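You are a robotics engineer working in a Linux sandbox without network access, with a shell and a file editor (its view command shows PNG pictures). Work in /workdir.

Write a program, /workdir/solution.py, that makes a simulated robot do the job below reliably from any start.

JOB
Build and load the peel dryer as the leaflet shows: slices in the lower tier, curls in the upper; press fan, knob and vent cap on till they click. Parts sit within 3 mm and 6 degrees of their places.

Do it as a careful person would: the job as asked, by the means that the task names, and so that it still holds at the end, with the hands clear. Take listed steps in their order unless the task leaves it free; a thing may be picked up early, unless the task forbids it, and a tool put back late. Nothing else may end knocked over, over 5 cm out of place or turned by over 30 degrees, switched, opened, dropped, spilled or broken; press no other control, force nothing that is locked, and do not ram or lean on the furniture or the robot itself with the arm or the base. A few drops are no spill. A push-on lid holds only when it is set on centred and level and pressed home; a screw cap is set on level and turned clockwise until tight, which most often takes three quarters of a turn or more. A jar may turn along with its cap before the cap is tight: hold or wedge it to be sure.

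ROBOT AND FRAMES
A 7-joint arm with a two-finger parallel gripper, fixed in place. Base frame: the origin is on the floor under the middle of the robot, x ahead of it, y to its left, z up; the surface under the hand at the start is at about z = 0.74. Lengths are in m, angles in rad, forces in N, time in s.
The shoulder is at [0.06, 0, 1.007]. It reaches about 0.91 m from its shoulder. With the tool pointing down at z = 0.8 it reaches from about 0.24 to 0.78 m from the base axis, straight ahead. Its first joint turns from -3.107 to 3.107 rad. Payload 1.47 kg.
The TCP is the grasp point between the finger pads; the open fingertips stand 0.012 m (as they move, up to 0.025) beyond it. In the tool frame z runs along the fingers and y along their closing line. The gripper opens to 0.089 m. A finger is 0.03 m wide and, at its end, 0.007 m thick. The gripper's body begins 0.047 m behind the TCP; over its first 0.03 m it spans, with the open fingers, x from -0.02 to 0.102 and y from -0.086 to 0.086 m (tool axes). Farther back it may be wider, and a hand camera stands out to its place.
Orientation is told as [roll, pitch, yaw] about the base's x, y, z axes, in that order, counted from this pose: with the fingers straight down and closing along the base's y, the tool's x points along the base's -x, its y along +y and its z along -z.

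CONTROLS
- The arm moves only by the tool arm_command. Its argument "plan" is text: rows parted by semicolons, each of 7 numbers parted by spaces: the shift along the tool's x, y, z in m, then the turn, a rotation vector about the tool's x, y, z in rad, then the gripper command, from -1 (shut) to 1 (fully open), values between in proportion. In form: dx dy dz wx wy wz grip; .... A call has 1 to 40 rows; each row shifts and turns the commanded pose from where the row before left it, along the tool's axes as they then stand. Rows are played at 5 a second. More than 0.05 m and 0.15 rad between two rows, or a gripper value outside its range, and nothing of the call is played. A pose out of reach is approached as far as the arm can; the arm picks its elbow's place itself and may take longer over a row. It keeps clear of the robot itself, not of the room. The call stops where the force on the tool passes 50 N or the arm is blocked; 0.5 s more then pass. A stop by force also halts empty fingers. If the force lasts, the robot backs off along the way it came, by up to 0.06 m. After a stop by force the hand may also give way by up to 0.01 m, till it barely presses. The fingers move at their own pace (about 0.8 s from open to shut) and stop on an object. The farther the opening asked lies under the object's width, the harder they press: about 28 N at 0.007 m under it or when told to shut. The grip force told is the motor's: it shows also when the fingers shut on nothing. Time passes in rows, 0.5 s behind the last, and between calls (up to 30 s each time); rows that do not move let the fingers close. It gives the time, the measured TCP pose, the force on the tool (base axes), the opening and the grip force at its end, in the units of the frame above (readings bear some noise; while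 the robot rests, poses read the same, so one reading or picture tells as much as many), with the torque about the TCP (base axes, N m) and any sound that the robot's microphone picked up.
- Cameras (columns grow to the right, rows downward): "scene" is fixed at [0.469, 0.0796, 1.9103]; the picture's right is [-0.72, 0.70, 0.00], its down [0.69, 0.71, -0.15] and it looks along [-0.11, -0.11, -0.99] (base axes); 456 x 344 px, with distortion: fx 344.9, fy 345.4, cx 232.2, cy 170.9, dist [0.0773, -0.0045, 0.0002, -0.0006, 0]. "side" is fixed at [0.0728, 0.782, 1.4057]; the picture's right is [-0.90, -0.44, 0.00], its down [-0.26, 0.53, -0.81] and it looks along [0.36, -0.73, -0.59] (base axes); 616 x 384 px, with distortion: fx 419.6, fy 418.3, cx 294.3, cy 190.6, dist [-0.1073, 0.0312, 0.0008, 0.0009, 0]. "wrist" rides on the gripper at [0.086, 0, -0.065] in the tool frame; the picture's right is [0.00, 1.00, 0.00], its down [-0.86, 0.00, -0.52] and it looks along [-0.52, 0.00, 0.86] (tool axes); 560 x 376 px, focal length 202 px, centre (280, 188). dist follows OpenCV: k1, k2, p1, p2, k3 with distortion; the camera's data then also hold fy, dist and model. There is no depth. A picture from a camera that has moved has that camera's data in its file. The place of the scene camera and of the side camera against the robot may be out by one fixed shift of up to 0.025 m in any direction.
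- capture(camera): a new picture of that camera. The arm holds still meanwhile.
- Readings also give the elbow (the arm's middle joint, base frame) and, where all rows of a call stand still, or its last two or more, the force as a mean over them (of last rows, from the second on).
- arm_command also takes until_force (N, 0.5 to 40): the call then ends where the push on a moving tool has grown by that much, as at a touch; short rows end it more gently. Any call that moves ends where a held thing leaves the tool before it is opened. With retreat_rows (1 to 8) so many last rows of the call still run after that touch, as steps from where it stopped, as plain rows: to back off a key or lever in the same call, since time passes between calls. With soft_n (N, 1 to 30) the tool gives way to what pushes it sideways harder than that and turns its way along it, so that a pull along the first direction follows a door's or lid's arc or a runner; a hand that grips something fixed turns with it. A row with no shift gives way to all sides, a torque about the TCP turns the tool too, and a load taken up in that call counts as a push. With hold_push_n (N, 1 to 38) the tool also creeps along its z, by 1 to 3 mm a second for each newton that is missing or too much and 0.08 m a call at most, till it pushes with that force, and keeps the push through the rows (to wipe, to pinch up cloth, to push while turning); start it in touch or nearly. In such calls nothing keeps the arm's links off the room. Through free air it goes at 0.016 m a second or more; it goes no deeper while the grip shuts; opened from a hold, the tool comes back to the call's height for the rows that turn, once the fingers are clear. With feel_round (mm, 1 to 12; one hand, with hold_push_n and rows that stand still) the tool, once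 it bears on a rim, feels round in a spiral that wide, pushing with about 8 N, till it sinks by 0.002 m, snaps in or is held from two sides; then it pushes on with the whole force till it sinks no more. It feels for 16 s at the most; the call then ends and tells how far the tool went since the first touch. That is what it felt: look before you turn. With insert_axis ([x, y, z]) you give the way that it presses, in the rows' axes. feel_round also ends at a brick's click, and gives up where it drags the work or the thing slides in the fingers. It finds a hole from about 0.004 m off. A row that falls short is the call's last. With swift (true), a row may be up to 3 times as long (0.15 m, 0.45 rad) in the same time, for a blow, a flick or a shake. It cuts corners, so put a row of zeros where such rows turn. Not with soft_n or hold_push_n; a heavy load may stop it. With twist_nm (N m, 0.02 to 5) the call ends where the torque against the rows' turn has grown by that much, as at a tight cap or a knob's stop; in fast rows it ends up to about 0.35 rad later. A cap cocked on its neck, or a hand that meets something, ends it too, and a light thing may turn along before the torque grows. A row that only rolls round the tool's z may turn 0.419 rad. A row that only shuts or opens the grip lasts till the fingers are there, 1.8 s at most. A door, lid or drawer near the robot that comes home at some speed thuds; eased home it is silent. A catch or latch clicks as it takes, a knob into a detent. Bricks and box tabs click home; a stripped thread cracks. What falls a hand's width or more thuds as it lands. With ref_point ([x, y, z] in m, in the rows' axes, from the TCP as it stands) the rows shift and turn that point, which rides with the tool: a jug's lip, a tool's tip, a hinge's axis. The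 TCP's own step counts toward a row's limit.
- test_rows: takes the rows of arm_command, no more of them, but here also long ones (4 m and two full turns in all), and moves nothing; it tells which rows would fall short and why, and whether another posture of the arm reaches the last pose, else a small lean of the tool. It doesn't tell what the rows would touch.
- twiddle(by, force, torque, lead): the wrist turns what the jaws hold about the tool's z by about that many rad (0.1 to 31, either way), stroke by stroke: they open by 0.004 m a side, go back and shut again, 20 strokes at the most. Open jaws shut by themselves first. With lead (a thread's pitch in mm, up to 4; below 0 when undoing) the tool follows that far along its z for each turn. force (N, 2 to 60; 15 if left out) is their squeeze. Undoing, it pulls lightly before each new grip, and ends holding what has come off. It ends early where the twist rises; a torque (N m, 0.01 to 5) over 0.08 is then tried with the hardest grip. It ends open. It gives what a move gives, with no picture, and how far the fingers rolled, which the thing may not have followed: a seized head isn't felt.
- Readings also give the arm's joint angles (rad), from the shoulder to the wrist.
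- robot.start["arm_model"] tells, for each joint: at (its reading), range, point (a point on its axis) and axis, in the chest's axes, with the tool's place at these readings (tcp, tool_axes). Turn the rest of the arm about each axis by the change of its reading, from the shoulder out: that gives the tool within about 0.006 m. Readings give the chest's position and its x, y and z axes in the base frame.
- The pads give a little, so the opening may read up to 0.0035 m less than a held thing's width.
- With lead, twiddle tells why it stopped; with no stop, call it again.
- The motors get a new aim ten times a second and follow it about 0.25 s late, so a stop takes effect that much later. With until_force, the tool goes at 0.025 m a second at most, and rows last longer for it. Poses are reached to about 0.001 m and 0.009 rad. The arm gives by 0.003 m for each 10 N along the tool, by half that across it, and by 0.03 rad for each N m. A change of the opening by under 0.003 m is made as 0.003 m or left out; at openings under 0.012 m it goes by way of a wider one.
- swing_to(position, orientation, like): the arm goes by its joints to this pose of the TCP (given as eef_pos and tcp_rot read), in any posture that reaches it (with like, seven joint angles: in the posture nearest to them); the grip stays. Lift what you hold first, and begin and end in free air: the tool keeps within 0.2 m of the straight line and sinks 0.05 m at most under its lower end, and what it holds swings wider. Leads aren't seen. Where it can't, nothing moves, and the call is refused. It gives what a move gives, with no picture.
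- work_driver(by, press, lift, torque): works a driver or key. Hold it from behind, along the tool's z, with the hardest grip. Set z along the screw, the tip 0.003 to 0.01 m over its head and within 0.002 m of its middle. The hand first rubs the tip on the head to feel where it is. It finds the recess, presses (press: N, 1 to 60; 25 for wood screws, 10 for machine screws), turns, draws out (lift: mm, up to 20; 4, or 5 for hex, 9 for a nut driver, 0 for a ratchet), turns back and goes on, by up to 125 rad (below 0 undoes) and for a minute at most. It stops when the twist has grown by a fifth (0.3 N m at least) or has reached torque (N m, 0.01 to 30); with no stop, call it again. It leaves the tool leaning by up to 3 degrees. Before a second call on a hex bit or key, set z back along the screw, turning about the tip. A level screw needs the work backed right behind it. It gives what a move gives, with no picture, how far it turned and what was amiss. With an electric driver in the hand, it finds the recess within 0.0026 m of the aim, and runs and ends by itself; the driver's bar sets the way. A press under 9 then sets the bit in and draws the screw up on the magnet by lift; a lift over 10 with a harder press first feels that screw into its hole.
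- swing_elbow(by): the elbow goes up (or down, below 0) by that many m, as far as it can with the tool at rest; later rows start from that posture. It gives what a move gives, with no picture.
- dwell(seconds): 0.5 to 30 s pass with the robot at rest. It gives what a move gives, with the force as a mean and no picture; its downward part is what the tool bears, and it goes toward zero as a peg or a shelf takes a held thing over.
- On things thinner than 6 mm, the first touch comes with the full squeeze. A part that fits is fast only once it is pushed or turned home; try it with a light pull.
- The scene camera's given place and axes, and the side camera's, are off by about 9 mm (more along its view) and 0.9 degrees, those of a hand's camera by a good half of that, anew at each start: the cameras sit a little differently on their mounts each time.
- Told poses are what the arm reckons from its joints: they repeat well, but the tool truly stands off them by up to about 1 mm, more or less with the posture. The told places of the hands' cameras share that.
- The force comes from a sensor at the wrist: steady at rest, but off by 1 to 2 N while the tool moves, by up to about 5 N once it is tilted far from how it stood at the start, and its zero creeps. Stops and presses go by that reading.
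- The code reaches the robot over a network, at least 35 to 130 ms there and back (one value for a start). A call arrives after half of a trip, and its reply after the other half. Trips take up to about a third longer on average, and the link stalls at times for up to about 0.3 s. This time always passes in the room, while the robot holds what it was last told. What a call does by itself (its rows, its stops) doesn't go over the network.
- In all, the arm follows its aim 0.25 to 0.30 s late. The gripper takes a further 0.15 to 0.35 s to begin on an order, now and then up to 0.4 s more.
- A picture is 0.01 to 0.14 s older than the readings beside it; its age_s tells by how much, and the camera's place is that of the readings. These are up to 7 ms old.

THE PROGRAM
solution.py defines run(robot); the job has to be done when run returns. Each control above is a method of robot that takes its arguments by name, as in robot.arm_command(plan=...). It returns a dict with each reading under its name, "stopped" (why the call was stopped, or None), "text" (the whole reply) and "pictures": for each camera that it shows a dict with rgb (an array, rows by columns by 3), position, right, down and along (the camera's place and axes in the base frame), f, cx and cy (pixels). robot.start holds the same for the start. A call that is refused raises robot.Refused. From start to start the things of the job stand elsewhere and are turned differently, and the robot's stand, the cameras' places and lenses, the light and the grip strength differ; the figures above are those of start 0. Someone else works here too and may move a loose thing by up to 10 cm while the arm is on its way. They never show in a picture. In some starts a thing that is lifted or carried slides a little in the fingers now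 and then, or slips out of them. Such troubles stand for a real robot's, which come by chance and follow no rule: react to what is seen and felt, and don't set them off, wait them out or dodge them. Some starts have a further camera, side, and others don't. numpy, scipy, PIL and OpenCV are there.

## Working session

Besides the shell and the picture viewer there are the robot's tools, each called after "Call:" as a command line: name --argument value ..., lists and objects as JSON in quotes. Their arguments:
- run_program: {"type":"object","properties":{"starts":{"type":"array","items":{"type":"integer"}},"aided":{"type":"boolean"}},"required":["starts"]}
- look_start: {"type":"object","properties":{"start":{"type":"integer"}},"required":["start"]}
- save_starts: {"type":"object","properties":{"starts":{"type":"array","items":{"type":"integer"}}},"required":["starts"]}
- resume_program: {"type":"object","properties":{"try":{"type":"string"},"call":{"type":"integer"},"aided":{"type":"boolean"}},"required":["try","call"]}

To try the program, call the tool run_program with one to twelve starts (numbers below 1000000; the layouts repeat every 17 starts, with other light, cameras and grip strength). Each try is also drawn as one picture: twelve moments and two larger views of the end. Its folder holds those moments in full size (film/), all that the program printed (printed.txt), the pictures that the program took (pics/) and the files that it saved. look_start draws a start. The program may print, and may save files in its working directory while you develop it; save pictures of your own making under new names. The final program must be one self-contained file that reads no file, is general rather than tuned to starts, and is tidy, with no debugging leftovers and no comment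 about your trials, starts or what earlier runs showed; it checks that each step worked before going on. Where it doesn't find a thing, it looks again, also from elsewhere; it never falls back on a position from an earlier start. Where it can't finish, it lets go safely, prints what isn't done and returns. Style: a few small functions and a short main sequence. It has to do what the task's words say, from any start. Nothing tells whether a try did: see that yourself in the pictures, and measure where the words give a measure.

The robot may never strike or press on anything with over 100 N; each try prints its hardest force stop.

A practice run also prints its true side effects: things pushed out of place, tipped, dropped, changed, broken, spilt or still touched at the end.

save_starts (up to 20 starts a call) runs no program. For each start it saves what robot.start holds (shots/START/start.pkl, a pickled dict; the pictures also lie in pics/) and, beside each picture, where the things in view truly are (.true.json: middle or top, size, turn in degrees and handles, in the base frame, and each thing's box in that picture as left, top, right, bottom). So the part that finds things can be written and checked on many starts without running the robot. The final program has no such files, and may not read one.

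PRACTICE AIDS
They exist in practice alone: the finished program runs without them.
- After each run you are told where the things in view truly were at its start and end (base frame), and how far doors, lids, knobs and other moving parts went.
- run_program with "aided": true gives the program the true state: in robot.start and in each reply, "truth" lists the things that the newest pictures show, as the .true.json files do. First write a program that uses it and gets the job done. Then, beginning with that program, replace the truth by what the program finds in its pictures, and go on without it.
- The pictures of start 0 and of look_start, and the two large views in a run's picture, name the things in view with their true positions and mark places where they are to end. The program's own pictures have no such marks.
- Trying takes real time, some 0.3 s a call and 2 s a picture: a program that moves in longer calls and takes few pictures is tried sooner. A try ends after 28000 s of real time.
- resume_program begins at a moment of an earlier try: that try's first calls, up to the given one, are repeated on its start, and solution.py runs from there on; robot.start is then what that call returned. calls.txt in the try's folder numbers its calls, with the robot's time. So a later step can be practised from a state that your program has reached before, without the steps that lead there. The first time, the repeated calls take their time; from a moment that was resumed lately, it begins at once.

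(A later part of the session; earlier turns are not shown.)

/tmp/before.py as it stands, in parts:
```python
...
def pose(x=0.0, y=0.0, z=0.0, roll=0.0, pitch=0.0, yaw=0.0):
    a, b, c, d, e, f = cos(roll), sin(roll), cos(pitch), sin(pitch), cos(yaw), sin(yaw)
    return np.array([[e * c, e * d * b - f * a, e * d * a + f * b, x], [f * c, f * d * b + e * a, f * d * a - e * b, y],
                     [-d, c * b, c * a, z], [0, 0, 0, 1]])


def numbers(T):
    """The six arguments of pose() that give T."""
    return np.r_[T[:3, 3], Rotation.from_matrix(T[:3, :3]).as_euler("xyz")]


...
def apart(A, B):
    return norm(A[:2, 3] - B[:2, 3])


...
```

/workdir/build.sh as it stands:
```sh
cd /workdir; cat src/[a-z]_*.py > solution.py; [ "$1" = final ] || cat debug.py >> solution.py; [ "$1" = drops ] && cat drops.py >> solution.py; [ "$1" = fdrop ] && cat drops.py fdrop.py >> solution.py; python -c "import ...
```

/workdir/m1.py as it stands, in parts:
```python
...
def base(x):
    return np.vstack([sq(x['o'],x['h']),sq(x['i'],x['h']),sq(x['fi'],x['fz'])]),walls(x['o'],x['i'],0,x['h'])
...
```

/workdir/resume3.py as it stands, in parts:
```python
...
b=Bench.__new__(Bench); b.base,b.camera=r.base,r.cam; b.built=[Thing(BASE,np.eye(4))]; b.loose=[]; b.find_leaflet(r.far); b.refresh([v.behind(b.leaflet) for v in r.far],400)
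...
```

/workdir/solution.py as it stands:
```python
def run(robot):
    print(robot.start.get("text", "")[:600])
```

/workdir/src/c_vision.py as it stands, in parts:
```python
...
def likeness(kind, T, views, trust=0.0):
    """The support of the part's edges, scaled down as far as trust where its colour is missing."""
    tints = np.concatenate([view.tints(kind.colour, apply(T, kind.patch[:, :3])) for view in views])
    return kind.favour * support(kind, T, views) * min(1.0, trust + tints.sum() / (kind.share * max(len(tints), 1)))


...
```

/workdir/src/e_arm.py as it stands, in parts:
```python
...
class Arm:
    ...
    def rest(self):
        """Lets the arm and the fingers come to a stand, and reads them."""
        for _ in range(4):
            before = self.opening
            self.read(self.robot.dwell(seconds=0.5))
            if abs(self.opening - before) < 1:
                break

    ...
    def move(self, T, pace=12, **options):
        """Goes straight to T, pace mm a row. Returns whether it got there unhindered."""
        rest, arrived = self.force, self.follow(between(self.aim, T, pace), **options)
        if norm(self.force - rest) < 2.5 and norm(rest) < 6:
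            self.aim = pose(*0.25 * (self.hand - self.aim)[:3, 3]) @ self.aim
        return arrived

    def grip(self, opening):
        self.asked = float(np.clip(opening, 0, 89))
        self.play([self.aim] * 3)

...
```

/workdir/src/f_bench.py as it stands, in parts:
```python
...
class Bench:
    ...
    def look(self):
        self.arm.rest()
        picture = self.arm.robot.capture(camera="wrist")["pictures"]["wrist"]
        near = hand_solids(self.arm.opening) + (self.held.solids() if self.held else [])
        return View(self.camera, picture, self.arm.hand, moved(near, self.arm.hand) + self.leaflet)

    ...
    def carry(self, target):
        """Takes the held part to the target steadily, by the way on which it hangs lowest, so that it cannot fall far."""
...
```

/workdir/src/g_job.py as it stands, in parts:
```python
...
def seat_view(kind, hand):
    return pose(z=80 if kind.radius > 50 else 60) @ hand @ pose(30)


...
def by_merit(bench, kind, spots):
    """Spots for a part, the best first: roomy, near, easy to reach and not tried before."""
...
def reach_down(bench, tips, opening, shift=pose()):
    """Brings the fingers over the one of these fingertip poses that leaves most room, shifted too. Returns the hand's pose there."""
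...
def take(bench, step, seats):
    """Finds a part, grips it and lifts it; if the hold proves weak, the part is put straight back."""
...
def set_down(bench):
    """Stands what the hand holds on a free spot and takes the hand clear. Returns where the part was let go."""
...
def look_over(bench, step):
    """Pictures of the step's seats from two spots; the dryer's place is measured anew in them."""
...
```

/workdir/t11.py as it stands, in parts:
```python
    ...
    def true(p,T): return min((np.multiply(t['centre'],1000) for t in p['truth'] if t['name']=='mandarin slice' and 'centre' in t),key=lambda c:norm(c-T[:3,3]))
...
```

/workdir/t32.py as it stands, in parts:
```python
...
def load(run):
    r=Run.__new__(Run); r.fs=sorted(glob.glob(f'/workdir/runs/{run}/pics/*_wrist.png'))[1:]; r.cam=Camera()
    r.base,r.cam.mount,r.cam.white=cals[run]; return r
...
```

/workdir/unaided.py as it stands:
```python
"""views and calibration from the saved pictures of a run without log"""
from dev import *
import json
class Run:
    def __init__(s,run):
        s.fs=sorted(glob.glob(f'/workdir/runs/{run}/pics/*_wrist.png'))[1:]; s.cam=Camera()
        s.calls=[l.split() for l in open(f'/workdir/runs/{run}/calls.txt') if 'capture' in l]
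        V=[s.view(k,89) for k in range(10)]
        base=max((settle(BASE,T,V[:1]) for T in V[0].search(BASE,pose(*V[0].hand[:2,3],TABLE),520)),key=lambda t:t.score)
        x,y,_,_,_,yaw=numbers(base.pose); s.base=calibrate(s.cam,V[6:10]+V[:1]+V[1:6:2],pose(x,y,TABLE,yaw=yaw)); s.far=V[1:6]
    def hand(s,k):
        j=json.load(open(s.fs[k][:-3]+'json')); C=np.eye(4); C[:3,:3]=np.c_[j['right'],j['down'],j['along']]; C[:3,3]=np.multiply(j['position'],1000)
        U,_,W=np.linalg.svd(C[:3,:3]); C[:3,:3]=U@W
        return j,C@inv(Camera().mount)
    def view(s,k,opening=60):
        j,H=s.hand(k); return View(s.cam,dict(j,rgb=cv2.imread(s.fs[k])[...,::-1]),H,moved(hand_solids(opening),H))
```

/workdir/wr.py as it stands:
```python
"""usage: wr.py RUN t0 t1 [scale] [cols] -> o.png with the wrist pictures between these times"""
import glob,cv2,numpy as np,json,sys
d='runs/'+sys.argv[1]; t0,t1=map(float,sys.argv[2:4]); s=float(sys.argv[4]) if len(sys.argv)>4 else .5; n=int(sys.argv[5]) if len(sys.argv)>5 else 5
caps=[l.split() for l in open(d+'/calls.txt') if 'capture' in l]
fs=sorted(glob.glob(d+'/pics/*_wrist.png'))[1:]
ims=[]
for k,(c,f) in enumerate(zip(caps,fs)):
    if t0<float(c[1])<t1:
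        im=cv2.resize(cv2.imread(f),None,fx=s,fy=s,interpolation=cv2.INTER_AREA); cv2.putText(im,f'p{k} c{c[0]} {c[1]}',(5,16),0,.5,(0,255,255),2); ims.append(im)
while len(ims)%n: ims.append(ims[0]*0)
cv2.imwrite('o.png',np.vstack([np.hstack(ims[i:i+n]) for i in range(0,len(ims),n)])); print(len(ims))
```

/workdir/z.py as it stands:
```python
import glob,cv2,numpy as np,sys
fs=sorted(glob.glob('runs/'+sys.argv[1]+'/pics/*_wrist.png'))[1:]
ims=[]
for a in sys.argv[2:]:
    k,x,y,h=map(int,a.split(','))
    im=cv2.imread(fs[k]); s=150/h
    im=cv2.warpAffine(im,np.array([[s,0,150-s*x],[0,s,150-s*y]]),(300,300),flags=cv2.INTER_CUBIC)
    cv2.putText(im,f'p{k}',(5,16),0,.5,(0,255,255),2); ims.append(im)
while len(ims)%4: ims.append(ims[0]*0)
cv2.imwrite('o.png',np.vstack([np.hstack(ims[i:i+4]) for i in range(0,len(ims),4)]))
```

```bash
cd /workdir && paste <(grep capture runs/068_start229/calls.txt | cut -d' ' -f1,2) <(ls runs/068_start229/pics/*_wrist.png | tail -n +2 | xargs -n1 basename | cut -c1-3) | awk '{printf "%s/%s ", $1,$3}' | cut -c1-1500; cat runs/068_start229/pics/577_wrist.json | head -c 600; grep -v "capture\|dwell\|swing_to\|arm_command" runs/068_start229/calls.txt | head
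```

```text
3/003 6/007 9/010 12/014 15/017 18/021 21/025 24/028 27/032 30/035 33/039 37/044 45/054 48/058 92/100 95/100 98/110 101/114 104/117 107/120 110/124 113/127 116/130 119/134 122/137 126/140 136/144 139/148 183/160 186/163 217/211 220/214 223/247 226/250 229/253 232/257 235/260 238/263 241/266 244/270 247/273 251/276 261/280 264/284 309/295 312/298 315/345 318/348 321/352 324/355 327/358 330/361 333/364 336/367 339/370 343/374 355/378 358/382 378/395 381/398 384/419 387/422 390/425 393/428 396/431 399/434 406/437 409/440 412/448 415/451 418/454 421/457 424/460 427/463 430/466 433/469 436/473 439/476 446/479 449/482 452/490 456/493 464/496 467/500 477/508 480/511 493/522 496/525 505/538 508/541 517/551 520/554 530/563 533/566 551/577 554/580 557/598 560/601 563/604 566/608 570/611 578/614 581/618 626/626 629/629 632/675 635/678 638/681 641/684 644/687 647/690 650/693 653/697 656/700 660/703 668/706 671/710 716/718 719/721 722/768 725/771 728/774 731/777 734/780 737/783 740/786 743/789 746/792 750/795 753/799 761/803 764/806 778/814 781/817 795/831 798/834 812/849 815/852 829/866 832/869 846/883 849/886 868/901 871/904 874/923 877/926 880/929 883/933 887/936 895/939 898/943 943/951 946/954 
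{"position": [0.634, 0.3691, 0.9658], "right": [0.8057, -0.5924, 0.0059], "down": [-0.5103, -0.6889, 0.5148], "along": [-0.3008, -0.4178, -0.8573], "f": 201.8, "cx": 280.0, "cy": 188.0, "age_s": 0.057}
```

```bash
cd /workdir && sed -i "s#fs=sorted(glob.glob(d+'/pics/\*_wrist.png'))\[1:\]#fs=sorted(glob.glob(d+'/pics/*_wrist.png'),key=lambda f:int(f.split('/')[-1].split('_')[0]))[1:]#" wr.py && sed -i "s#/pics/\*_wrist.png'))\[1:\]#/pics/*_wrist.png'),key=lambda f:int(f.split('/')[-1].split('_')[0]))[1:]#" z.py && grep -n "sorted" wr.py z.py unaided.py; cat > x3.py <<'EOF'
def main(b):
    step=STEPS[0]
    take(b, step, step.seats)
    b.carry(seat_view(step.kind, b.base @ step.seats[0] @ pose(z=22) @ inv(b.held.pose)))
    print([s[:2,3].round().tolist() for s in by_merit(b, FILTER, b.spots)[:6]], b.base[:2,3])
    b.spots=[s for s in b.spots if apart(s,b.base)<30]
    print(set_down(b))
EOF
python resume3.py 068_start229 0 x3.py
```

```text
wr.py:5:fs=sorted(glob.glob(d+'/pics/*_wrist.png'),key=lambda f:int(f.split('/')[-1].split('_')[0]))[1:]
z.py:2:fs=sorted(glob.glob('runs/'+sys.argv[1]+'/pics/*_wrist.png'),key=lambda f:int(f.split('/')[-1].split('_')[0]))[1:]
unaided.py:6:        s.fs=sorted(glob.glob(f'/workdir/runs/{run}/pics/*_wrist.png'))[1:]; s.cam=Camera()
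```

Call:
resume_program --try "068_start229" --call 30

```text
start 229: the program ran to its end; ended at 94 s after 24 calls; force stops 0; side effects: none; picture: runs/075_start229/film.png
truly, at the start (base frame, m): peel dryer base middle [0.531, 0.344, 0.776], turned -36.0 degrees; air filter middle [0.883, 0.132, 0.775], turned -45.0 degrees; fan guard middle [0.278, 0.452, 0.756], turned -35.0 degrees; drying tier middle [0.168, 0.581, 0.768], turned -44.0 degrees; mandarin slice middle [0.565, 0.161, 0.759], turned -45.0 degrees; mandarin slice middle [0.622, 0.104, 0.759], turned -45.0 degrees; mandarin slice middle [0.678, 0.047, 0.759], turned -45.0 degrees; mandarin slice middle [0.735, -0.009, 0.759], turned -45.0 degrees; drying tier middle [0.45, 0.523, 0.768], turned -45.0 degrees; peel curl middle [0.64, 0.235, 0.759], turned -45.0 degrees; peel curl middle [0.672, 0.157, 0.759], turned -54.0 degrees; peel curl middle [0.642, -0.014, 0.759], turned 37.0 degrees; peel curl middle [0.733, 0.188, 0.759], turned -81.0 degrees; dryer lid middle [0.312, 0.668, 0.759], turned 127.0 degrees; fan middle [0.703, 0.288, 0.758], turned 168.0 degrees; vent cap middle [0.796, 0.25, 0.758], turned -4.0 degrees
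truly, at the end (base frame, m): peel dryer base middle [0.531, 0.344, 0.776], turned -36.0 degrees; air filter middle [0.514, 0.347, 0.778], turned -113.0 degrees; fan guard middle [0.278, 0.452, 0.756], turned -35.0 degrees; drying tier middle [0.168, 0.581, 0.768], turned -44.0 degrees; mandarin slice middle [0.565, 0.161, 0.759], turned -45.0 degrees; mandarin slice middle [0.622, 0.104, 0.759], turned -45.0 degrees; mandarin slice middle [0.678, 0.047, 0.759], turned -45.0 degrees; mandarin slice middle [0.735, -0.009, 0.759], turned -45.0 degrees; drying tier middle [0.45, 0.523, 0.768], turned -45.0 degrees; peel curl middle [0.64, 0.235, 0.759], turned -45.0 degrees; peel curl middle [0.672, 0.157, 0.759], turned -54.0 degrees; peel curl middle [0.642, -0.014, 0.759], turned 37.0 degrees; peel curl middle [0.733, 0.188, 0.759], turned -81.0 degrees; dryer lid middle [0.312, 0.668, 0.759], turned 127.0 degrees; fan middle [0.703, 0.288, 0.758], turned 168.0 degrees; vent cap middle [0.796, 0.25, 0.758], turned -4.0 degrees
[[365.0, 371.0], [402.0, 408.0], [536.0, 352.0], [524.0, 357.0], [459.0, 220.0], [544.0, 379.0]] [536.94999907 369.27855308]
[[ -0.86871723   0.49530777  -0.00076231 536.25805782]
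 [ -0.49530755  -0.86871757  -0.00047016 353.31119399]
 [ -0.0008951   -0.00003086   0.9999996  762.72433715]
 [  0.           0.           0.           1.        ]]
```

```bash
cd /workdir && cat > solution.py <<'EOF'
def run(robot):
    print(robot.start.get("text", "")[:200])
EOF
awk '$1>=714{printf "%s:%.1f%s ", $1, $2, substr($4,1,1)}' runs/068_start229/calls.txt | cut -c1-3000
```

```text
714:1387.9s 715:1388.9d 716:1389.0c 717:1391.0s 718:1392.1d 719:1392.1c 720:1395.2s 721:1396.3d 722:1396.3c 723:1398.1s 724:1399.2d 725:1399.3c 726:1401.4s 727:1402.5d 728:1402.5c 729:1404.6s 730:1405.7d 731:1405.8c 732:1408.3s 733:1409.3d 734:1409.4c 735:1421.6s 736:1422.7d 737:1422.7c 738:1425.9s 739:1427.0d 740:1427.0c 741:1430.2s 742:1431.2d 743:1431.3c 744:1463.9s 745:1465.0d 746:1465.1c 747:1468.3a 748:1469.4s 749:1470.4d 750:1470.5c 751:1471.9s 752:1472.9d 753:1473.0c 754:1474.2s 755:1477.8a 756:1479.4a 757:1480.6a 758:1483.5a 759:1484.4s 760:1485.4d 761:1485.5c 762:1488.2a 763:1489.2d 764:1489.3c 765:1493.0a 766:1498.8a 767:1499.8a 768:1501.0a 769:1504.2a 770:1505.6a 771:1507.6a 772:1508.6a 773:1510.3a 774:1511.7a 775:1514.4a 776:1515.2s 777:1516.2d 778:1516.3c 779:1519.0a 780:1520.0d 781:1520.1c 782:1523.8a 783:1529.6a 784:1530.6a 785:1531.8a 786:1535.0a 787:1536.3a 788:1538.3a 789:1539.3a 790:1540.8a 791:1542.2a 792:1544.9a 793:1545.8s 794:1546.8d 795:1546.9c 796:1549.5a 797:1550.6d 798:1550.7c 799:1554.4a 800:1560.2a 801:1561.2a 802:1562.4a 803:1565.6a 804:1567.0a 805:1569.0a 806:1569.9a 807:1571.6a 808:1573.2a 809:1575.9a 810:1576.7s 811:1577.8d 812:1577.8c 813:1580.5a 814:1581.6d 815:1581.6c 816:1585.4a 817:1591.2a 818:1592.2a 819:1593.3a 820:1596.5a 821:1597.9a 822:1599.9a 823:1600.9a 824:1602.2a 825:1603.6a 826:1606.3a 827:1607.2s 828:1608.2d 829:1608.3c 830:1611.0a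 831:1612.0d 832:1612.1c 833:1615.8a 834:1621.6a 835:1622.6a 836:1623.8a 837:1627.0a 838:1628.4a 839:1630.3a 840:1631.3a 841:1632.9a 842:1634.3a 843:1637.0a 844:1637.8s 845:1638.9d 846:1638.9c 847:1641.6a 848:1642.7d 849:1642.7c 850:1646.5a 851:1652.2a 852:1653.2a 853:1654.4a 854:1657.6a 855:1659.0a 856:1661.0a 857:1662.0a 858:1663.2a 859:1664.8a 860:1672.1a 861:1673.1s 862:1679.2a 863:1680.8a 864:1682.4a 865:1683.8a 866:1686.8s 867:1687.8d 868:1687.9c 869:1691.1s 870:1692.1d 871:1692.2c 872:1695.3s 873:1696.4d 874:1696.5c 875:1720.6s 876:1721.7d 877:1721.7c 878:1723.1s 879:1724.2d 880:1724.3c 881:1726.2s 882:1727.3d 883:1727.3c 884:1729.8a 885:1731.7s 886:1732.8d 887:1732.8c 888:1733.8s 889:1737.1a 890:1738.9a 891:1740.1a 892:1747.2a 893:1748.1s 894:1749.2d 895:1749.2c 896:1751.9a 897:1753.0d 898:1753.0c 899:1756.7a 900:1762.6a 901:1763.6a 902:1764.8a 903:1768.0a 904:1769.2a 905:1771.2a 906:1772.2a 907:1773.5a 908:1776.7a 909:1777.5a 910:1779.1a 911:1780.9a 912:1782.3a 913:1783.9a 914:1786.4s 915:1788.6a 916:1791.8a 917:1792.7a 918:1793.7a 919:1794.9a 920:1795.9a 921:1796.9a 922:1797.9a 923:1798.9a 924:1799.9a 925:1800.9a 926:1802.0a 927:1803.0a 928:1804.0a 929:1804.9a 930:1805.9a 931:1806.9a 932:1807.9a 933:1808.9a 934:1809.9a 935:1810.9a 936:1811.9a 937:1812.9a 938:1817.0a 939:1819.0a 940:1820.8a 941:1823.1s 942:1824.2d 943:1824.2c 944:1825.5s 945:1826.5d 946:1826.6c 947:1828.3a 948:1829.8a 949:1831.2a 
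```

Call:
resume_program --try "068_start229" --call 949

```text
start 229: the program ran to its end; ended at 1893 s after 0 calls; force stops 0; side effects: none; picture: runs/076_start229/film.png
truly, at the start (base frame, m): peel dryer base middle [0.531, 0.344, 0.776], turned -36.0 degrees; air filter middle [0.883, 0.132, 0.775], turned -45.0 degrees; fan guard middle [0.278, 0.452, 0.756], turned -35.0 degrees; drying tier middle [0.168, 0.581, 0.768], turned -44.0 degrees; mandarin slice middle [0.565, 0.161, 0.759], turned -45.0 degrees; mandarin slice middle [0.622, 0.104, 0.759], turned -45.0 degrees; mandarin slice middle [0.678, 0.047, 0.759], turned -45.0 degrees; mandarin slice middle [0.735, -0.009, 0.759], turned -45.0 degrees; drying tier middle [0.45, 0.523, 0.768], turned -45.0 degrees; peel curl middle [0.64, 0.235, 0.759], turned -45.0 degrees; peel curl middle [0.672, 0.157, 0.759], turned -54.0 degrees; peel curl middle [0.642, -0.014, 0.759], turned 37.0 degrees; peel curl middle [0.733, 0.188, 0.759], turned -81.0 degrees; dryer lid middle [0.312, 0.668, 0.759], turned 127.0 degrees; fan middle [0.703, 0.288, 0.758], turned 168.0 degrees; vent cap middle [0.796, 0.25, 0.758], turned -4.0 degrees
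truly, at the end (base frame, m): peel dryer base middle [0.531, 0.344, 0.776], turned -36.0 degrees; air filter middle [0.601, 0.322, 0.773], turned -37.0 degrees; fan guard middle [0.278, 0.452, 0.756], turned -35.0 degrees; drying tier middle [0.168, 0.581, 0.768], turned -44.0 degrees; mandarin slice middle [0.565, 0.161, 0.759], turned -45.0 degrees; mandarin slice middle [0.622, 0.104, 0.759], turned -45.0 degrees; mandarin slice middle [0.678, 0.047, 0.759], turned -45.0 degrees; mandarin slice middle [0.735, -0.009, 0.759], turned -45.0 degrees; drying tier middle [0.45, 0.523, 0.768], turned -45.0 degrees; peel curl middle [0.64, 0.235, 0.759], turned -45.0 degrees; peel curl middle [0.672, 0.157, 0.759], turned -54.0 degrees; peel curl middle [0.642, -0.014, 0.759], turned 37.0 degrees; peel curl middle [0.733, 0.188, 0.759], turned -81.0 degrees; dryer lid middle [0.312, 0.668, 0.759], turned 127.0 degrees; fan middle [0.703, 0.288, 0.758], turned 168.0 degrees; vent cap middle [0.796, 0.25, 0.758], turned -4.0 degrees
time: 1892.9
eef_pos: [0.6237, 0.3407, 0.9305]
tcp_rot: [0.0, 0.203, -2.487]
force: [-0.1, -0.1, 0.0]
torque: [0.01, -0.02, -0.01]
opening: 0.064
grasp_force: 0.0
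joint angles: [0.501, 0.525, 0.047, 1
```

```bash
cd /workdir && sed -i "s#/pics/\*_wrist.png'))\[1:\]#/pics/*_wrist.png'),key=lambda f:int(f.split('/')[-1].split('_')[0]))[1:]#" unaided.py && cat unaided.py && cat > t34.py <<'EOF'
from unaided import *
r=Run('068_start229')
caps=[l.split() for l in open('runs/068_start229/calls.txt') if 'capture' in l]
for k in [11,12,13,24,25,26,27,40,41,42,43,54,55,56,57,79,80,81,97,98,99,100,101,112,113,114,115,127,128,129,130,131,145,146,147,148]:
    v=r.view(k); T=inv(r.base)@v.hand
    print(k,caps[k][0],(numbers(T)*[1,1,1,57.3,57.3,57.3]).round().tolist())
EOF
python t34.py; grep -n "def hand_solids" -A22 src/*.py | cut -d- -f3- | cut -c1-170
```

```text
"""views and calibration from the saved pictures of a run without log"""
from dev import *
import json
class Run:
    def __init__(s,run):
        s.fs=sorted(glob.glob(f'/workdir/runs/{run}/pics/*_wrist.png'),key=lambda f:int(f.split('/')[-1].split('_')[0]))[1:]; s.cam=Camera()
        s.calls=[l.split() for l in open(f'/workdir/runs/{run}/calls.txt') if 'capture' in l]
        V=[s.view(k,89) for k in range(10)]
        base=max((settle(BASE,T,V[:1]) for T in V[0].search(BASE,pose(*V[0].hand[:2,3],TABLE),520)),key=lambda t:t.score)
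        x,y,_,_,_,yaw=numbers(base.pose); s.base=calibrate(s.cam,V[6:10]+V[:1]+V[1:6:2],pose(x,y,TABLE,yaw=yaw)); s.far=V[1:6]
    def hand(s,k):
        j=json.load(open(s.fs[k][:-3]+'json')); C=np.eye(4); C[:3,:3]=np.c_[j['right'],j['down'],j['along']]; C[:3,3]=np.multiply(j['position'],1000)
        U,_,W=np.linalg.svd(C[:3,:3]); C[:3,:3]=U@W
        return j,C@inv(Camera().mount)
    def view(s,k,opening=60):
        j,H=s.hand(k); return View(s.cam,dict(j,rgb=cv2.imread(s.fs[k])[...,::-1]),H,moved(hand_solids(opening),H))
11 37 [412.0, -24.0, 113.0, -0.0, 44.0, -99.0]
12 45 [78.0, -30.0, 142.0, 0.0, 44.0, -90.0]
13 48 [78.0, -9.0, 127.0, 0.0, 44.0, -90.0]
24 122 [69.0, -39.0, 258.0, 3.0, -6.0, -91.0]
25 126 [75.0, 4.0, 147.0, 2.0, -9.0, -91.0]
26 136 [79.0, -8.0, 184.0, -0.0, -44.0, 90.0]
27 139 [79.0, -30.0, 126.0, -0.0, -44.0, 90.0]
40 247 [78.0, -40.0, 247.0, -0.0, 0.0, -91.0]
41 251 [78.0, 10.0, 143.0, -0.0, 0.0, -91.0]
42 261 [79.0, -8.0, 185.0, -0.0, -44.0, 90.0]
43 264 [79.0, -30.0, 128.0, -0.0, -44.0, 90.0]
54 339 [74.0, 29.0, 255.0, -2.0, -5.0, 90.0]
55 343 [76.0, -11.0, 146.0, -2.0, -5.0, 90.0]
56 355 [79.0, -49.0, 148.0, 0.0, 30.0, -90.0]
57 358 [79.0, -41.0, 143.0, 0.0, 30.0, -90.0]
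79 449 [88.0, 34.0, 126.0, 0.0, 11.0, -106.0]
80 452 [85.0, -66.0, 256.0, 0.0, -0.0, -89.0]
81 456 [83.0, -20.0, 152.0, 0.0, 0.0, -87.0]
97 560 [65.0, -49.0, 156.0, -0.0, 11.0, -106.0]
98 563 [88.0, 33.0, 127.0, -0.0, 11.0, -106.0]
99 566 [-20.0, -60.0, 238.0, 0.0, 0.0, -121.0]
100 570 [5.0, -17.0, 132.0, 0.0, 0.0, -121.0]
101 578 [79.0, -29.0, 161.0, 0.0, -0.0, -90.0]
112 653 [79.0, 0.0, 186.0, -0.0, 0.0, 7.0]
113 656 [72.0, -48.0, 255.0, 0.0, 0.0, -91.0]
114 660 [72.0, 2.0, 150.0, 0.0, 0.0, -91.0]
115 668 [79.0, -30.0, 159.0, -0.0, 0.0, -90.0]
127 746 [86.0, -51.0, 257.0, 0.0, 0.0, -90.0]
128 750 [87.0, 1.0, 153.0, -0.0, 0.0, -90.0]
129 753 [51.0, -0.0, 153.0, 18.0, 7.0, -87.0]
130 761 [79.0, -30.0, 160.0, 0.0, 0.0, -90.0]
131 764 [79.0, 1.0, 125.0, 0.0, 0.0, -90.0]
145 877 [65.0, -48.0, 156.0, -0.0, 11.0, -106.0]
146 880 [89.0, 35.0, 126.0, -0.0, 11.0, -106.0]
147 883 [-150.0, -151.0, 226.0, -0.0, -0.0, -101.0]
148 887 [-141.0, -102.0, 121.0, -0.0, -0.0, -101.0]
src/a_geo.py:158:def hand_solids(opening):
    """What hides things from the camera: the fingers and the gripper's body."""
    low, half = -fingertip(opening), opening / 2
    finger = [box(-17, 17, half, half + 9, low - 2, 20), box(-17, 17, half, half + 16, low + 5, 45),
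              box(-22, 22, half, half + 45, low + 42, 90)]
    return finger + moved(finger, pose(yaw=pi)) + [box(-48, 22, -86, 86, 47, 60)]


def shell(x0, x1, y0, y1, z0, z1, pitch):
    """Points on the faces of a box."""
    axes = [np.linspace(a, b, int((b - a) / pitch) + 2) for a, b in ((x0, x1), (y0, y1), (z0, z1))]
    points = np.array(list(product(*axes)))
    return points[((points == [x0, y0, z0]) | (points == [x1, y1, z1])).any(axis=1)]


@cache
def hand_points(opening):
    """Points on the fingers, the gripper's body and the wrist."""
    low, half = -fingertip(opening), opening / 2
    finger = np.vstack([shell(-15, 15, half, half + 7, low, low + 7, 3.5), shell(-15, 15, half, half + 13.3, low + 7, low + 38, 6),
                        shell(-19, 19, half + 8, half + 42, low + 38, 50, 12)])
    return np.vstack([finger, finger * [1, -1, 1], shell(-102, 20, -86, 86, 47, 77, 22), shell(-55, 55, -55, 55, 77, 280, 50)])
```

```bash
cd /workdir && cat m068.txt; cat meas.py; python meas.py m068.txt; cat t30.py; for n in 219 220; do cat runs/068_start$n/printed.txt; tail -32 runs/068_start$n/calls.txt | awk '{printf "%s:%s%s ", $1, int($2), substr($4,1,1)}'; echo; done
```

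```text
219 513 -91 -91 536 -161 537 -83 535 -82 568 -114 505 -52 505 -113 568 -53 536 -83 566 -114 567 -51 503 -112 504 -51 534 -82 537 -83 534 -82
220 474 -81 -95 491 -153 499 -75 498 -77 527 -112 532 -49 470 -42 465 -104 499 -77 469 -44 525 -112 464 -106 531 -50 496 -78 499 -76 496 -78
221 439 -30 -88 466 -99 463 -21 464 -22 495 -52 493 10 431 8 434 -55 463 -22 496 -51 492 10 431 8 434 -54 463 -21 463 -21 463 -21
222 403 353 -45 469 320 414 375 416 376 415 420 458 374 414 330 371 375 415 376 372 376 414 331 415 420 460 375 416 377 414 375 416 377
223 530 6 -92 551 -65 555 14 554 12 586 42 584 -20 520 -17 523 45 554 13 587 42 524 44 522 -17 584 -19 553 13 554 13 553 13
224 422 18 -89 449 -52 446 26 447 27 415 -5 477 57 478 -3 415 57 447 26 417 -5 477 58 478 -4 415 57 446 28 446 27 446 28
225 392 277 128 330 318 377 255 378 256 373 211 384 299 422 250 335 260 378 255 384 300 423 250 373 212 334 261 378 256 378 256 378 256
226 372 324 -43 440 294 382 348 383 347 382 391 428 349 384 302 340 346 384 347 383 302 381 392 426 348 338 346 382 348 383 347 382 348
227 485 -35 -90 509 -105 509 -27 509 -28 538 -59 538 3 477 3 477 -59 508 -28 477 3 539 -59 541 4 478 -60 509 -27 509 -27 509 -27
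228 428 373 -40 497 346 437 395 438 396 394 392 482 399 435 440 442 352 438 396 394 392 435 440 440 351 481 399 437 396 437 396 437 396
230 524 59 -90 547 -11 548 67 548 67 515 35 579 97 579 36 516 97 548 67 578 36 578 98 517 36 516 97 548 67 548 67 548 67
import numpy as np,sys
# start: base x y yaw; filter; guard; tier up; 4 slices; tier low; 4 curls; lid; fan; cap  (mm)
for line in open(sys.argv[1]):
    n,*v=line.split(); v=np.array(v,float); a=np.radians(v[2]); R=np.array([[np.cos(a),-np.sin(a)],[np.sin(a),np.cos(a)]])
    P=(v[3:].reshape(-1,2)-v[:2])@R-[-8,24]
    q=lambda p:np.hypot(*(np.abs(p)-31).T)
    print(n,'filter %.1f guard %.1f tiers %.1f %.1f lid %.1f fan %.1f cap %.1f'%(np.hypot(*(P[0]-[78.7,0])),*np.hypot(*P[[1,7,2,12,13,14]].T)),
      'slices %.1f (in tier %.1f) curls %.1f (in tier %.1f)'%(q(P[3:7]).max(),q(P[3:7]-P[7]).max(),q(P[8:12]).max(),q(P[8:12]-P[2]).max()),
      len({tuple(s) for s in np.sign(P[3:7])})==len({tuple(s) for s in np.sign(P[8:12])})==4)
219 filter 1.1 guard 0.4 tiers 1.2 2.6 lid 3.4 fan 0.4 cap 3.4 slices 1.7 (in tier 1.6) curls 3.2 (in tier 0.8) True
220 filter 0.9 guard 0.4 tiers 1.9 2.0 lid 3.9 fan 1.0 cap 3.9 slices 3.3 (in tier 1.6) curls 3.7 (in tier 1.8) True
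221 filter 1.0 guard 0.3 tiers 0.9 1.5 lid 0.3 fan 0.3 cap 0.3 slices 2.1 (in tier 1.3) curls 1.4 (in tier 1.9) True
222 filter 1.0 guard 0.7 tiers 0.8 1.7 lid 2.2 fan 0.7 cap 2.2 slices 1.8 (in tier 2.4) curls 1.9 (in tier 2.3) True
223 filter 0.7 guard 1.1 tiers 0.3 1.2 lid 1.3 fan 0.3 cap 1.3 slices 2.2 (in tier 1.9) curls 1.3 (in tier 1.1) True
224 filter 1.8 guard 0.4 tiers 1.2 1.3 lid 1.6 fan 0.6 cap 1.6 slices 1.2 (in tier 1.6) curls 1.6 (in tier 0.8) True
225 filter 0.4 guard 1.4 tiers 0.9 0.1 lid 0.1 fan 0.1 cap 0.1 slices 1.4 (in tier 0.8) curls 1.6 (in tier 1.6) True
226 filter 0.7 guard 1.1 tiers 1.5 0.5 lid 1.1 fan 0.5 cap 1.1 slices 1.7 (in tier 1.9) curls 1.6 (in tier 1.9) True
227 filter 0.7 guard 0.0 tiers 1.4 1.0 lid 0.0 fan 0.0 cap 0.0 slices 2.2 (in tier 1.0) curls 2.0 (in tier 1.4) True
228 filter 0.6 guard 1.6 tiers 0.9 0.9 lid 0.6 fan 0.6 cap 0.6 slices 1.7 (in tier 0.9) curls 2.2 (in tier 2.3) True
230 filter 1.2 guard 0.0 tiers 0.0 0.0 lid 0.0 fan 0.0 cap 0.0 slices 2.2 (in tier 2.2) curls 1.4 (in tier 1.4) True
from unaided import *
import sys
for run in sys.argv[1:]:
    r=Run(run); print(run)
    H=[r.hand(k)[1] for k in range(len(r.fs))]; seen=[]
    for k in range(12,len(H)-1):
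        for kind,z,tz,step in ((SLICE,73,66,STEPS[5]),(CURL,107,100,STEPS[7])):
            mid=r.base@pose(z=z)
            if abs(H[k][2,3]-mid[2,3]-150)<4 and abs(H[k+1][2,3]-mid[2,3]-120)<4 and abs(apart(H[k],mid)-50)<6 and abs(apart(H[k+1],mid)-35)<6:
                vs=[r.view(k,50),r.view(k+1,50)]
                T=fit(TIER,r.base@pose(z=tz),vs,[5,5,.7,.002,.002,.05]); base=T@pose(z=-tz)
                vs=[v.behind(moved(TIER.solids,T)) for v in vs]; out=[]
                for seat in step.seats:
                    F=fit(SEATED[kind],base@seat,vs,[3,3,.2,.002,.002,0]); s=likeness(kind,F,vs,TRUST)
                    out.append(f'({(inv(base@seat)@F)[0,3]:5.1f},{(inv(base@seat)@F)[1,3]:5.1f}) {s:.2f}' if s>.45 else ' '*18)
                print(' ',k,kind.name[0],'tier',(inv(r.base)@base)[:2,3].round(1),*out)
Trying again: the fingers missed the knob.
Trying again: the part slipped out of the fingers.
The dryer is built and loaded.
701:1194d 702:1194c 703:1196a 704:1199s 705:1204a 706:1206a 707:1208a 708:1212a 709:1214s 710:1215d 711:1215c 712:1217s 713:1218d 714:1218c 715:1220a 716:1222s 717:1228a 718:1229a 719:1231a 720:1235a 721:1237s 722:1238d 723:1238c 724:1240s 725:1241d 726:1241c 727:1242a 728:1244s 729:1250a 730:1252a 731:1253a 732:1257a 
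The dryer is built and loaded.
606:1058d 607:1058c 608:1060a 609:1064a 610:1081a 611:1083a 612:1084a 613:1086a 614:1087a 615:1089a 616:1091a 617:1092s 618:1095a 619:1099a 620:1100a 621:1101a 622:1103a 623:1104a 624:1105a 625:1106a 626:1107a 627:1108a 628:1109a 629:1111a 630:1114a 631:1116a 632:1117s 633:1118d 634:1118c 635:1120s 636:1121d 637:1121c 
```

```bash
cd /workdir && cat > t35.py <<'EOF'
from unaided import *
import sys,json
for run in sys.argv[1:]:
    r=Run(run); n=run.split('start')[1]
    t=[x for x in json.load(open(f'shots/{n}/pics/000_scene.true.json')) if 'base' in str(x.get('name'))][0] if isinstance(json.load(open(f'shots/{n}/pics/000_scene.true.json')),list) else None
    a=np.radians(t['turn']) if 'turn' in t else None
    print(run,'base',numbers(r.base).round(3),{k:v for k,v in t.items() if k!='box'})
    H=[r.hand(k)[1] for k in range(len(r.fs))]
    for k in range(10,len(H)):
        if apart(H[k],r.base)>160: continue
        v=r.view(k,50); out=[]
        for kind,z in ((BASE,0),(TIER,66),(TIER,100),(LID,134)):
            T=fit(kind,r.base@pose(z=z),[v],[5,5,.7,.002,.002,.05]); s=likeness(kind,T,[v],TRUST)
            out.append((s,f'{kind.name}{z} {(T-r.base)[:2,3].round(1)} {s:.2f}'))
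        print(' ',k,r.calls[k][0],max(out)[1], 'hand z',round(H[k][2,3]))
EOF
python t35.py 068_start219 068_start220 > o.txt; grep -v "^  " o.txt; grep "^  " o.txt | awk '{printf "%s |", $0} NR%3==0{print ""}' | sed 's/hand z//g; s/  */ /g'
```

```text
Traceback (most recent call last):
  File "/workdir/t35.py", line 6, in <module>
    a=np.radians(t['turn']) if 'turn' in t else None
                               ^^^^^^^^^^^
TypeError: argument of type 'NoneType' is not iterable
```

```bash
cd /workdir && head -c 500 shots/219/pics/000_scene.true.json; sed -i "s/^    t=\[x for x.*/    J=json.load(open(f'shots\/{n}\/pics\/000_scene.true.json')); t=[x for x in [v for v in J.values() if isinstance(v,list)][0] if 'base' in str(x.get('name'))][0]/; /a=np.radians/d" t35.py; python t35.py 068_start219 068_start220 > o.txt; grep -v "^  " o.txt; grep "^  " o.txt | awk '{printf "%s |", $0} NR%3==0{print ""}' | sed 's/hand z//g; s/  */ /g'
```

```text
{"time_s": 0.0, "things": [{"name": "peel dryer base", "centre": [0.513, -0.091, 0.776], "size": [0.156, 0.188, 0.072], "yaw": -91.0, "tilt": 0, "foot_top_z": [0.74, 0.812], "box": [153, 162, 227, 231]}, {"name": "air filter", "centre": [0.56, -0.491, 0.775], "size": [0.008, 0.05, 0.054], "yaw": -91.0, "tilt": 0, "foot_top_z": [0.748, 0.802], "box": [91, 109, 108, 124]}, {"name": "fan guard", "centre": [0.343, 0.108, 0.756], "size": [0.126, 0.126, 0.016], "yaw": -121.0, "tilt": 0, "foot_top_z": 068_start219 base [537.57  -83.306 739.999   0.      0.     -1.586] {'name': 'peel dryer base', 'centre': [0.513, -0.091, 0.776], 'size': [0.156, 0.188, 0.072], 'yaw': -91.0, 'tilt': 0, 'foot_top_z': [0.74, 0.812]}
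068_start220 base [498.988 -75.96  740.      0.003   0.001  -1.665] {'name': 'peel dryer base', 'centre': [0.474, -0.081, 0.776], 'size': [0.156, 0.188, 0.072], 'yaw': -95.0, 'tilt': 0, 'foot_top_z': [0.74, 0.812]}
 12 45 base0 [-0.1 -0. ] 0.82 896 | 13 48 base0 [-0.3 0. ] 0.71 866 | 16 116 base0 [-0.2 -0.2] 0.87 917 |
 17 119 base0 [-0. 0.1] 0.84 887 | 21 137 base0 [ 0.1 -0.6] 0.78 857 | 22 140 base0 [ 0.3 -0.4] 0.84 820 |
 23 164 base0 [ 0.3 -0.1] 0.88 935 | 25 176 base0 [-0.1 -0.2] 0.67 861 | 26 179 base0 [-0.2 -0.4] 0.73 826 |
 29 216 base0 [-0.1 -0.2] 0.47 899 | 30 219 base0 [ 0.3 -0.7] 0.36 857 | 31 226 base0 [-0.1 -0.4] 0.49 839 |
 32 229 base0 [ 0.2 -0.4] 0.66 820 | 33 235 base0 [ 0.2 -0.2] 0.64 938 | 34 238 base0 [-0.1 -0.1] 0.53 908 |
 37 253 base0 [ 0.2 -0.2] 0.27 929 | 38 256 base0 [ 0.2 -0.2] 0.30 869 | 39 263 tier66 [ 0.8 -0.8] 0.69 850 |
 40 266 tier66 [ 0.9 -0.7] 0.66 849 | 41 272 tier66 [ 1. -0.4] 0.84 956 | 42 275 tier66 [ 0.7 -0.2] 0.69 926 |
 45 290 tier66 [ 0.8 -0.5] 0.74 906 | 46 293 tier66 [ 0.8 -0.3] 0.73 862 | 47 301 tier66 [ 0.9 -0.4] 0.84 963 |
 48 304 tier66 [ 0.8 -0.3] 0.84 933 | 54 334 tier66 [ 0.7 -0.4] 0.83 963 | 55 337 tier66 [ 1. -0.2] 0.82 933 |
 58 352 tier66 [ 0.8 -0.3] 0.70 905 | 59 355 tier66 [ 0.9 -0.5] 0.73 861 | 60 363 tier66 [ 1. -0.4] 0.84 963 |
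 61 366 tier66 [ 0.8 -0.5] 0.85 933 | 64 381 tier66 [ 1.3 -0.1] 0.73 906 | 65 384 tier66 [ 1.5 -0.4] 0.80 861 |
 66 392 tier66 [ 0.9 -0.5] 0.85 963 | 67 395 tier66 [ 0.9 -0.5] 0.84 933 | 70 411 tier66 [ 1.5 -0.1] 0.74 905 |
 71 414 tier66 [ 1.8 -0.7] 0.73 860 | 72 422 tier66 [ 0.8 -0.3] 0.84 963 | 73 425 tier66 [ 0.8 -0.4] 0.84 933 |
 76 441 tier66 [ 0.9 -0.3] 0.31 962 | 77 444 tier66 [ 1.2 -1. ] 0.27 902 | 78 451 tier100 [0.7 0.4] 0.55 883 |
 79 454 tier100 [1.3 0.1] 0.57 882 | 80 460 tier100 [0.7 0.5] 0.83 990 | 81 463 tier100 [0.5 0.5] 0.59 959 |
 84 478 tier100 [ 0.8 -0.3] 0.65 940 | 85 481 tier100 [0.8 0.2] 0.48 900 | 86 489 tier100 [0.9 0.3] 0.84 997 |
 87 492 tier100 [0.8 0.6] 0.70 967 | 90 507 tier100 [0.5 0.1] 0.77 941 | 91 510 tier100 [0.9 0.5] 0.72 901 |
 92 518 tier100 [0.9 0.6] 0.86 997 | 93 521 tier100 [0.8 0.2] 0.71 967 | 97 540 tier100 [1.5 0.4] 0.74 941 |
 98 543 tier100 [1.4 0.5] 0.75 900 | 99 551 tier100 [1. 0.4] 0.86 997 | 100 554 tier100 [0.6 0.3] 0.70 967 |
 103 563 tier100 [0.5 0.8] 0.82 1087 | 108 585 tier100 [1.6 0.2] 0.72 941 | 109 588 tier100 [1.9 0.6] 0.49 900 |
 110 596 tier100 [0.9 0.2] 0.86 997 | 111 599 tier100 [0.9 0.2] 0.69 967 | 114 615 tier100 [1. 0.2] 0.69 991 |
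 115 618 tier100 [1.6 0. ] 0.32 929 | 116 625 tier100 [ 0.5 -0.5] 0.27 913 | 117 630 tier100 [0.6 0.2] 0.62 987 |
 118 633 tier100 [ 1.3 -0.1] 0.27 930 | 119 640 lid134 [-1.2 0.9] 0.39 911 | 120 643 lid134 [-1.3 0.2] 0.46 910 |
 121 649 lid134 [-3. 0.1] 0.89 1024 | 122 652 lid134 [-3. 0.1] 0.81 994 | 125 668 lid134 [-3. -0.2] 0.84 997 |
 126 671 lid134 [-1.9 -0. ] 0.58 949 | 127 699 tier100 [-2.2 1. ] 0.50 1038 | 128 702 tier100 [-2.4 1.2] 0.50 1008 |
 129 711 tier100 [-2.3 1. ] 0.51 1036 | 130 714 tier100 [-2.7 1.3] 0.52 1007 | 131 723 tier100 [-2.5 0.8] 0.51 1037 |
 132 726 tier100 [-2.5 1.4] 0.51 1007 | 12 46 base0 [ 0.1 -0.2] 0.81 900 | 13 49 base0 [-0.1 0.1] 0.71 864 |
 16 115 base0 [-0.1 -0.2] 0.78 854 | 17 118 base0 [ 0.1 -0.2] 0.79 822 | 20 157 base0 [0.1 0.1] 0.68 861 |
 21 160 base0 [-0.1 -0.2] 0.59 825 | 24 200 base0 [ 0. -0.3] 0.43 899 | 25 203 base0 [0.7 1.1] 0.30 857 |
 26 210 base0 [ 0.3 -0.2] 0.62 838 | 27 213 base0 [ 0.3 -0.4] 0.59 819 | 28 219 base0 [ 0.2 -0.1] 0.60 938 |
 29 222 base0 [ 0.3 -0.2] 0.47 908 | 32 237 base0 [0.2 0. ] 0.31 929 | 33 240 lid134 [-1.3 -0.6] 0.26 868 |
 34 247 tier66 [-0. -0.7] 0.52 850 | 35 250 tier66 [0.3 0.4] 0.69 848 | 36 256 tier66 [-0.8 0.9] 0.81 956 |
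 37 259 tier66 [-0.7 1.1] 0.70 926 | 40 274 tier66 [-0.9 0.8] 0.72 905 | 41 277 tier66 [-0.6 0.5] 0.55 861 |
 42 285 tier66 [-0.7 0.9] 0.82 963 | 43 288 tier66 [-0.6 0.9] 0.77 933 | 46 304 tier66 [-0.6 0.9] 0.72 906 |
 47 307 tier66 [-0.8 1.1] 0.69 861 | 48 315 tier66 [-0.7 1. ] 0.82 962 | 49 318 tier66 [-0.6 0.9] 0.78 932 |
 52 333 tier66 [-0.9 0.8] 0.69 906 | 53 336 tier66 [-0.9 0.7] 0.75 860 | 54 344 tier66 [-0.6 1. ] 0.82 963 |
 55 347 tier66 [-0.8 0.9] 0.78 933 | 56 357 tier66 [-0.7 1. ] 0.82 963 | 57 360 tier66 [-0.8 1.1] 0.79 933 |
 60 376 tier66 [-0.5 1.3] 0.69 906 | 61 379 tier66 [-0.7 1.1] 0.76 861 | 62 387 tier66 [-0.6 0.9] 0.83 963 |
 63 390 tier66 [-0.8 1.2] 0.79 933 | 66 406 tier66 [-0.2 0.9] 0.36 963 | 67 409 tier100 [ 0.5 -0.2] 0.23 903 |
 68 416 tier100 [-0.2 0.8] 0.54 884 | 69 419 tier100 [0.6 0.3] 0.54 883 | 70 425 tier100 [0.5 0.4] 0.81 990 |
 71 428 tier100 [0.7 0.2] 0.61 960 | 74 443 tier100 [0.2 0.5] 0.68 940 | 75 446 tier100 [ 1. -0.3] 0.46 900 |
 76 454 tier100 [0.7 0.2] 0.83 997 | 77 457 tier100 [0.5 0.6] 0.65 967 | 80 472 tier100 [0.4 0.1] 0.71 942 |
 81 475 tier100 [ 0.5 -0. ] 0.71 900 | 82 483 tier100 [0.7 0.4] 0.83 996 | 83 486 tier100 [0.7 0.4] 0.69 967 |
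 86 502 tier100 [0.7 0.7] 0.69 941 | 87 505 tier100 [0.9 0.8] 0.48 900 | 88 513 tier100 [0.7 0.5] 0.83 996 |
 89 516 tier100 [0.9 0.6] 0.69 966 | 93 535 tier100 [0.6 0.7] 0.62 960 | 94 538 tier100 [-0.3 0.5] 0.55 905 |
 95 546 tier100 [1. 0.5] 0.82 996 | 96 549 tier100 [0.6 0.6] 0.69 966 | 99 565 tier100 [0.5 0.7] 0.50 991 |
 100 568 tier100 [1. 0.5] 0.27 929 | 101 575 lid134 [-0.3 -0.3] 0.67 911 | 102 578 lid134 [-0.1 -0.4] 0.67 910 |
 103 584 lid134 [-0.8 -1.1] 0.86 1024 | 104 587 lid134 [-0.4 -0.8] 0.81 994 | 107 604 lid134 [-0.7 -0.7] 0.80 1000 |
 108 607 lid134 [-1.5 -0.7] 0.54 948 | 109 634 lid134 [-3. -3.] 0.44 1037 | 110 637 tier100 [-1.6 -2.2] 0.46 1007 |
```

```bash
cd /workdir && cat > x3.py <<'EOF'
def truth(b):
    b.look()
    t={x['name']+str(round(x['centre'][2],2)):(np.multiply(x['centre'][:2],1000)-b.footing[:2,3]).round(1).tolist() for x in TRUE['last'] if x['name'] in('drying tier','dryer lid','vent cap')}
    print(t)
def main(b):
    arm, step = b.arm, STEPS[-1]
    for _ in range(1):
        look_over(b, step); truth(b)
        x, y = (b.base - b.footing)[:2, 3]; print('seen',x,y)
        place = (b.footing @ step.seats[0])[:3, 3]
        hand = reach_down(b, [pose(*place, yaw=np.arctan2(y, x) + turn) @ pose(z=13) for turn in (-pi / 2, pi / 2)], 52)
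        print(arm.move(hand, 3, until_force=3), (arm.hand-hand)[:3,3].round(1), arm.force); truth(b)
        for o in (44,40,34,52):
            arm.grip(o); arm.rest(); print(o, arm.opening, arm.squeeze, (arm.hand-hand)[:3,3].round(1), arm.force); truth(b)
        arm.move(pose(z=70) @ arm.aim, 5); truth(b)
EOF
python resume3.py 068_start219 10 x3.py
```

```text
(no output)
```

Call:
resume_program --try "068_start219" --call 702 --aided true

```text
start 219: the program ran to its end; ended at 1233 s after 33 calls; force stops 0; side effects: none; picture: runs/077_start219/film.png
truly, at the start (base frame, m): peel dryer base middle [0.513, -0.091, 0.776], turned -91.0 degrees; air filter middle [0.56, -0.491, 0.775], turned -91.0 degrees; fan guard middle [0.343, 0.108, 0.756], turned -121.0 degrees; drying tier middle [0.396, 0.339, 0.768], turned -153.0 degrees; mandarin slice middle [0.359, -0.243, 0.759], turned -91.0 degrees; mandarin slice middle [0.358, -0.323, 0.759], turned -91.0 degrees; mandarin slice middle [0.357, -0.403, 0.759], turned -91.0 degrees; mandarin slice middle [0.355, -0.483, 0.759], turned -91.0 degrees; drying tier middle [0.543, 0.116, 0.768], turned -90.0 degrees; peel curl middle [0.494, -0.295, 0.759], turned 36.0 degrees; peel curl middle [0.291, -0.424, 0.759], turned -115.0 degrees; peel curl middle [0.284, -0.327, 0.757], turned 89.0 degrees; peel curl middle [0.293, -0.226, 0.759], turned 174.0 degrees; dryer lid middle [0.602, 0.293, 0.759], turned -19.0 degrees; fan middle [0.567, -0.248, 0.758], turned -91.0 degrees; vent cap middle [0.719, -0.391, 0.75], turned -121.0 degrees
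truly, at the end (base frame, m): peel dryer base middle [0.513, -0.091, 0.776], turned -91.0 degrees; air filter middle [0.536, -0.161, 0.773], turned -91.0 degrees; fan guard middle [0.537, -0.083, 0.796], turned 89.0 degrees; drying tier middle [0.537, -0.083, 0.86], turned 179.0 degrees; mandarin slice middle [0.568, -0.114, 0.816], turned -92.0 degrees; mandarin slice middle [0.505, -0.052, 0.816], turned -30.0 degrees; mandarin slice middle [0.506, -0.113, 0.816], turned -33.0 degrees; mandarin slice middle [0.568, -0.053, 0.816], turned 13.0 degrees; drying tier middle [0.536, -0.083, 0.826], turned -91.0 degrees; peel curl middle [0.568, -0.115, 0.857], turned 20.0 degrees; peel curl middle [0.569, -0.052, 0.857], turned -15.0 degrees; peel curl middle [0.504, -0.113, 0.857], turned 151.0 degrees; peel curl middle [0.506, -0.051, 0.857], turned 128.0 degrees; dryer lid middle [0.538, -0.084, 0.885], turned -91.0 degrees; fan middle [0.537, -0.083, 0.775], turned -107.0 degrees; vent cap middle [0.538, -0.084, 0.897], turned 57.0 degrees
{'drying tier0.86': [-2.6, 1.3], 'drying tier0.83': [-1.6, 0.3], 'dryer lid0.89': [-3.6, 0.3], 'vent cap0.9': [-3.6, 0.3]}
seen -2.2801915666564128 0.9773836794576738
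True [ 0.4 -0.  -0.2] [-0.2  0.1  0. ]
{'drying tier0.86': [-2.6, 1.3], 'drying tier0.83': [-1.6, 0.3], 'dryer lid0.89': [-3.6, 0.3], 'vent cap0.9': [-3.6, 0.3]}
44 43.5 0.2 [ 0.6 -0.   0.2] [-0.1 -0.1  0. ]
{'drying tier0.86': [-2.6, 1.3], 'drying tier0.83': [-1.6, 0.3], 'dryer lid0.89': [-2.6, 0.3], 'vent cap0.9': [-2.6, 0.3]}
40 40.0 0.4 [ 0.5 -0.   0.3] [-0.6  0.5  0.3]
{'drying tier0.86': [-1.6, 1.3], 'drying tier0.83': [-1.6, 0.3], 'dryer lid0.89': [-0.6, 0.3], 'vent cap0.9': [-0.6, 0.3]}
34 37.199999999999996 18.4 [ 0.6 -0.2  0.7] [ 0.   0.3 -0.1]
{'drying tier0.86': [-0.6, 0.3], 'drying tier0.83': [-1.6, 0.3], 'dryer lid0.89': [0.4, -0.7], 'vent cap0.9': [0.4, -0.7]}
52 51.7 0.0 [ 0.5 -0.2  0.6] [ 0.   0.  -0.1]
{'drying tier0.86': [-0.6, 0.3], 'drying tier0.83': [-1.6, 0.3], 'dryer lid0.89': [0.4, -0.7], 'vent cap0.9': [0.4, -0.7]}
{'drying tier0.86': [-0.6, 0.3], 'drying tier0.83': [-1.6, 0.3], 'dryer lid0.89': [0.4, -0.7], 'vent cap0.9': [0.4, -0.7]}
```

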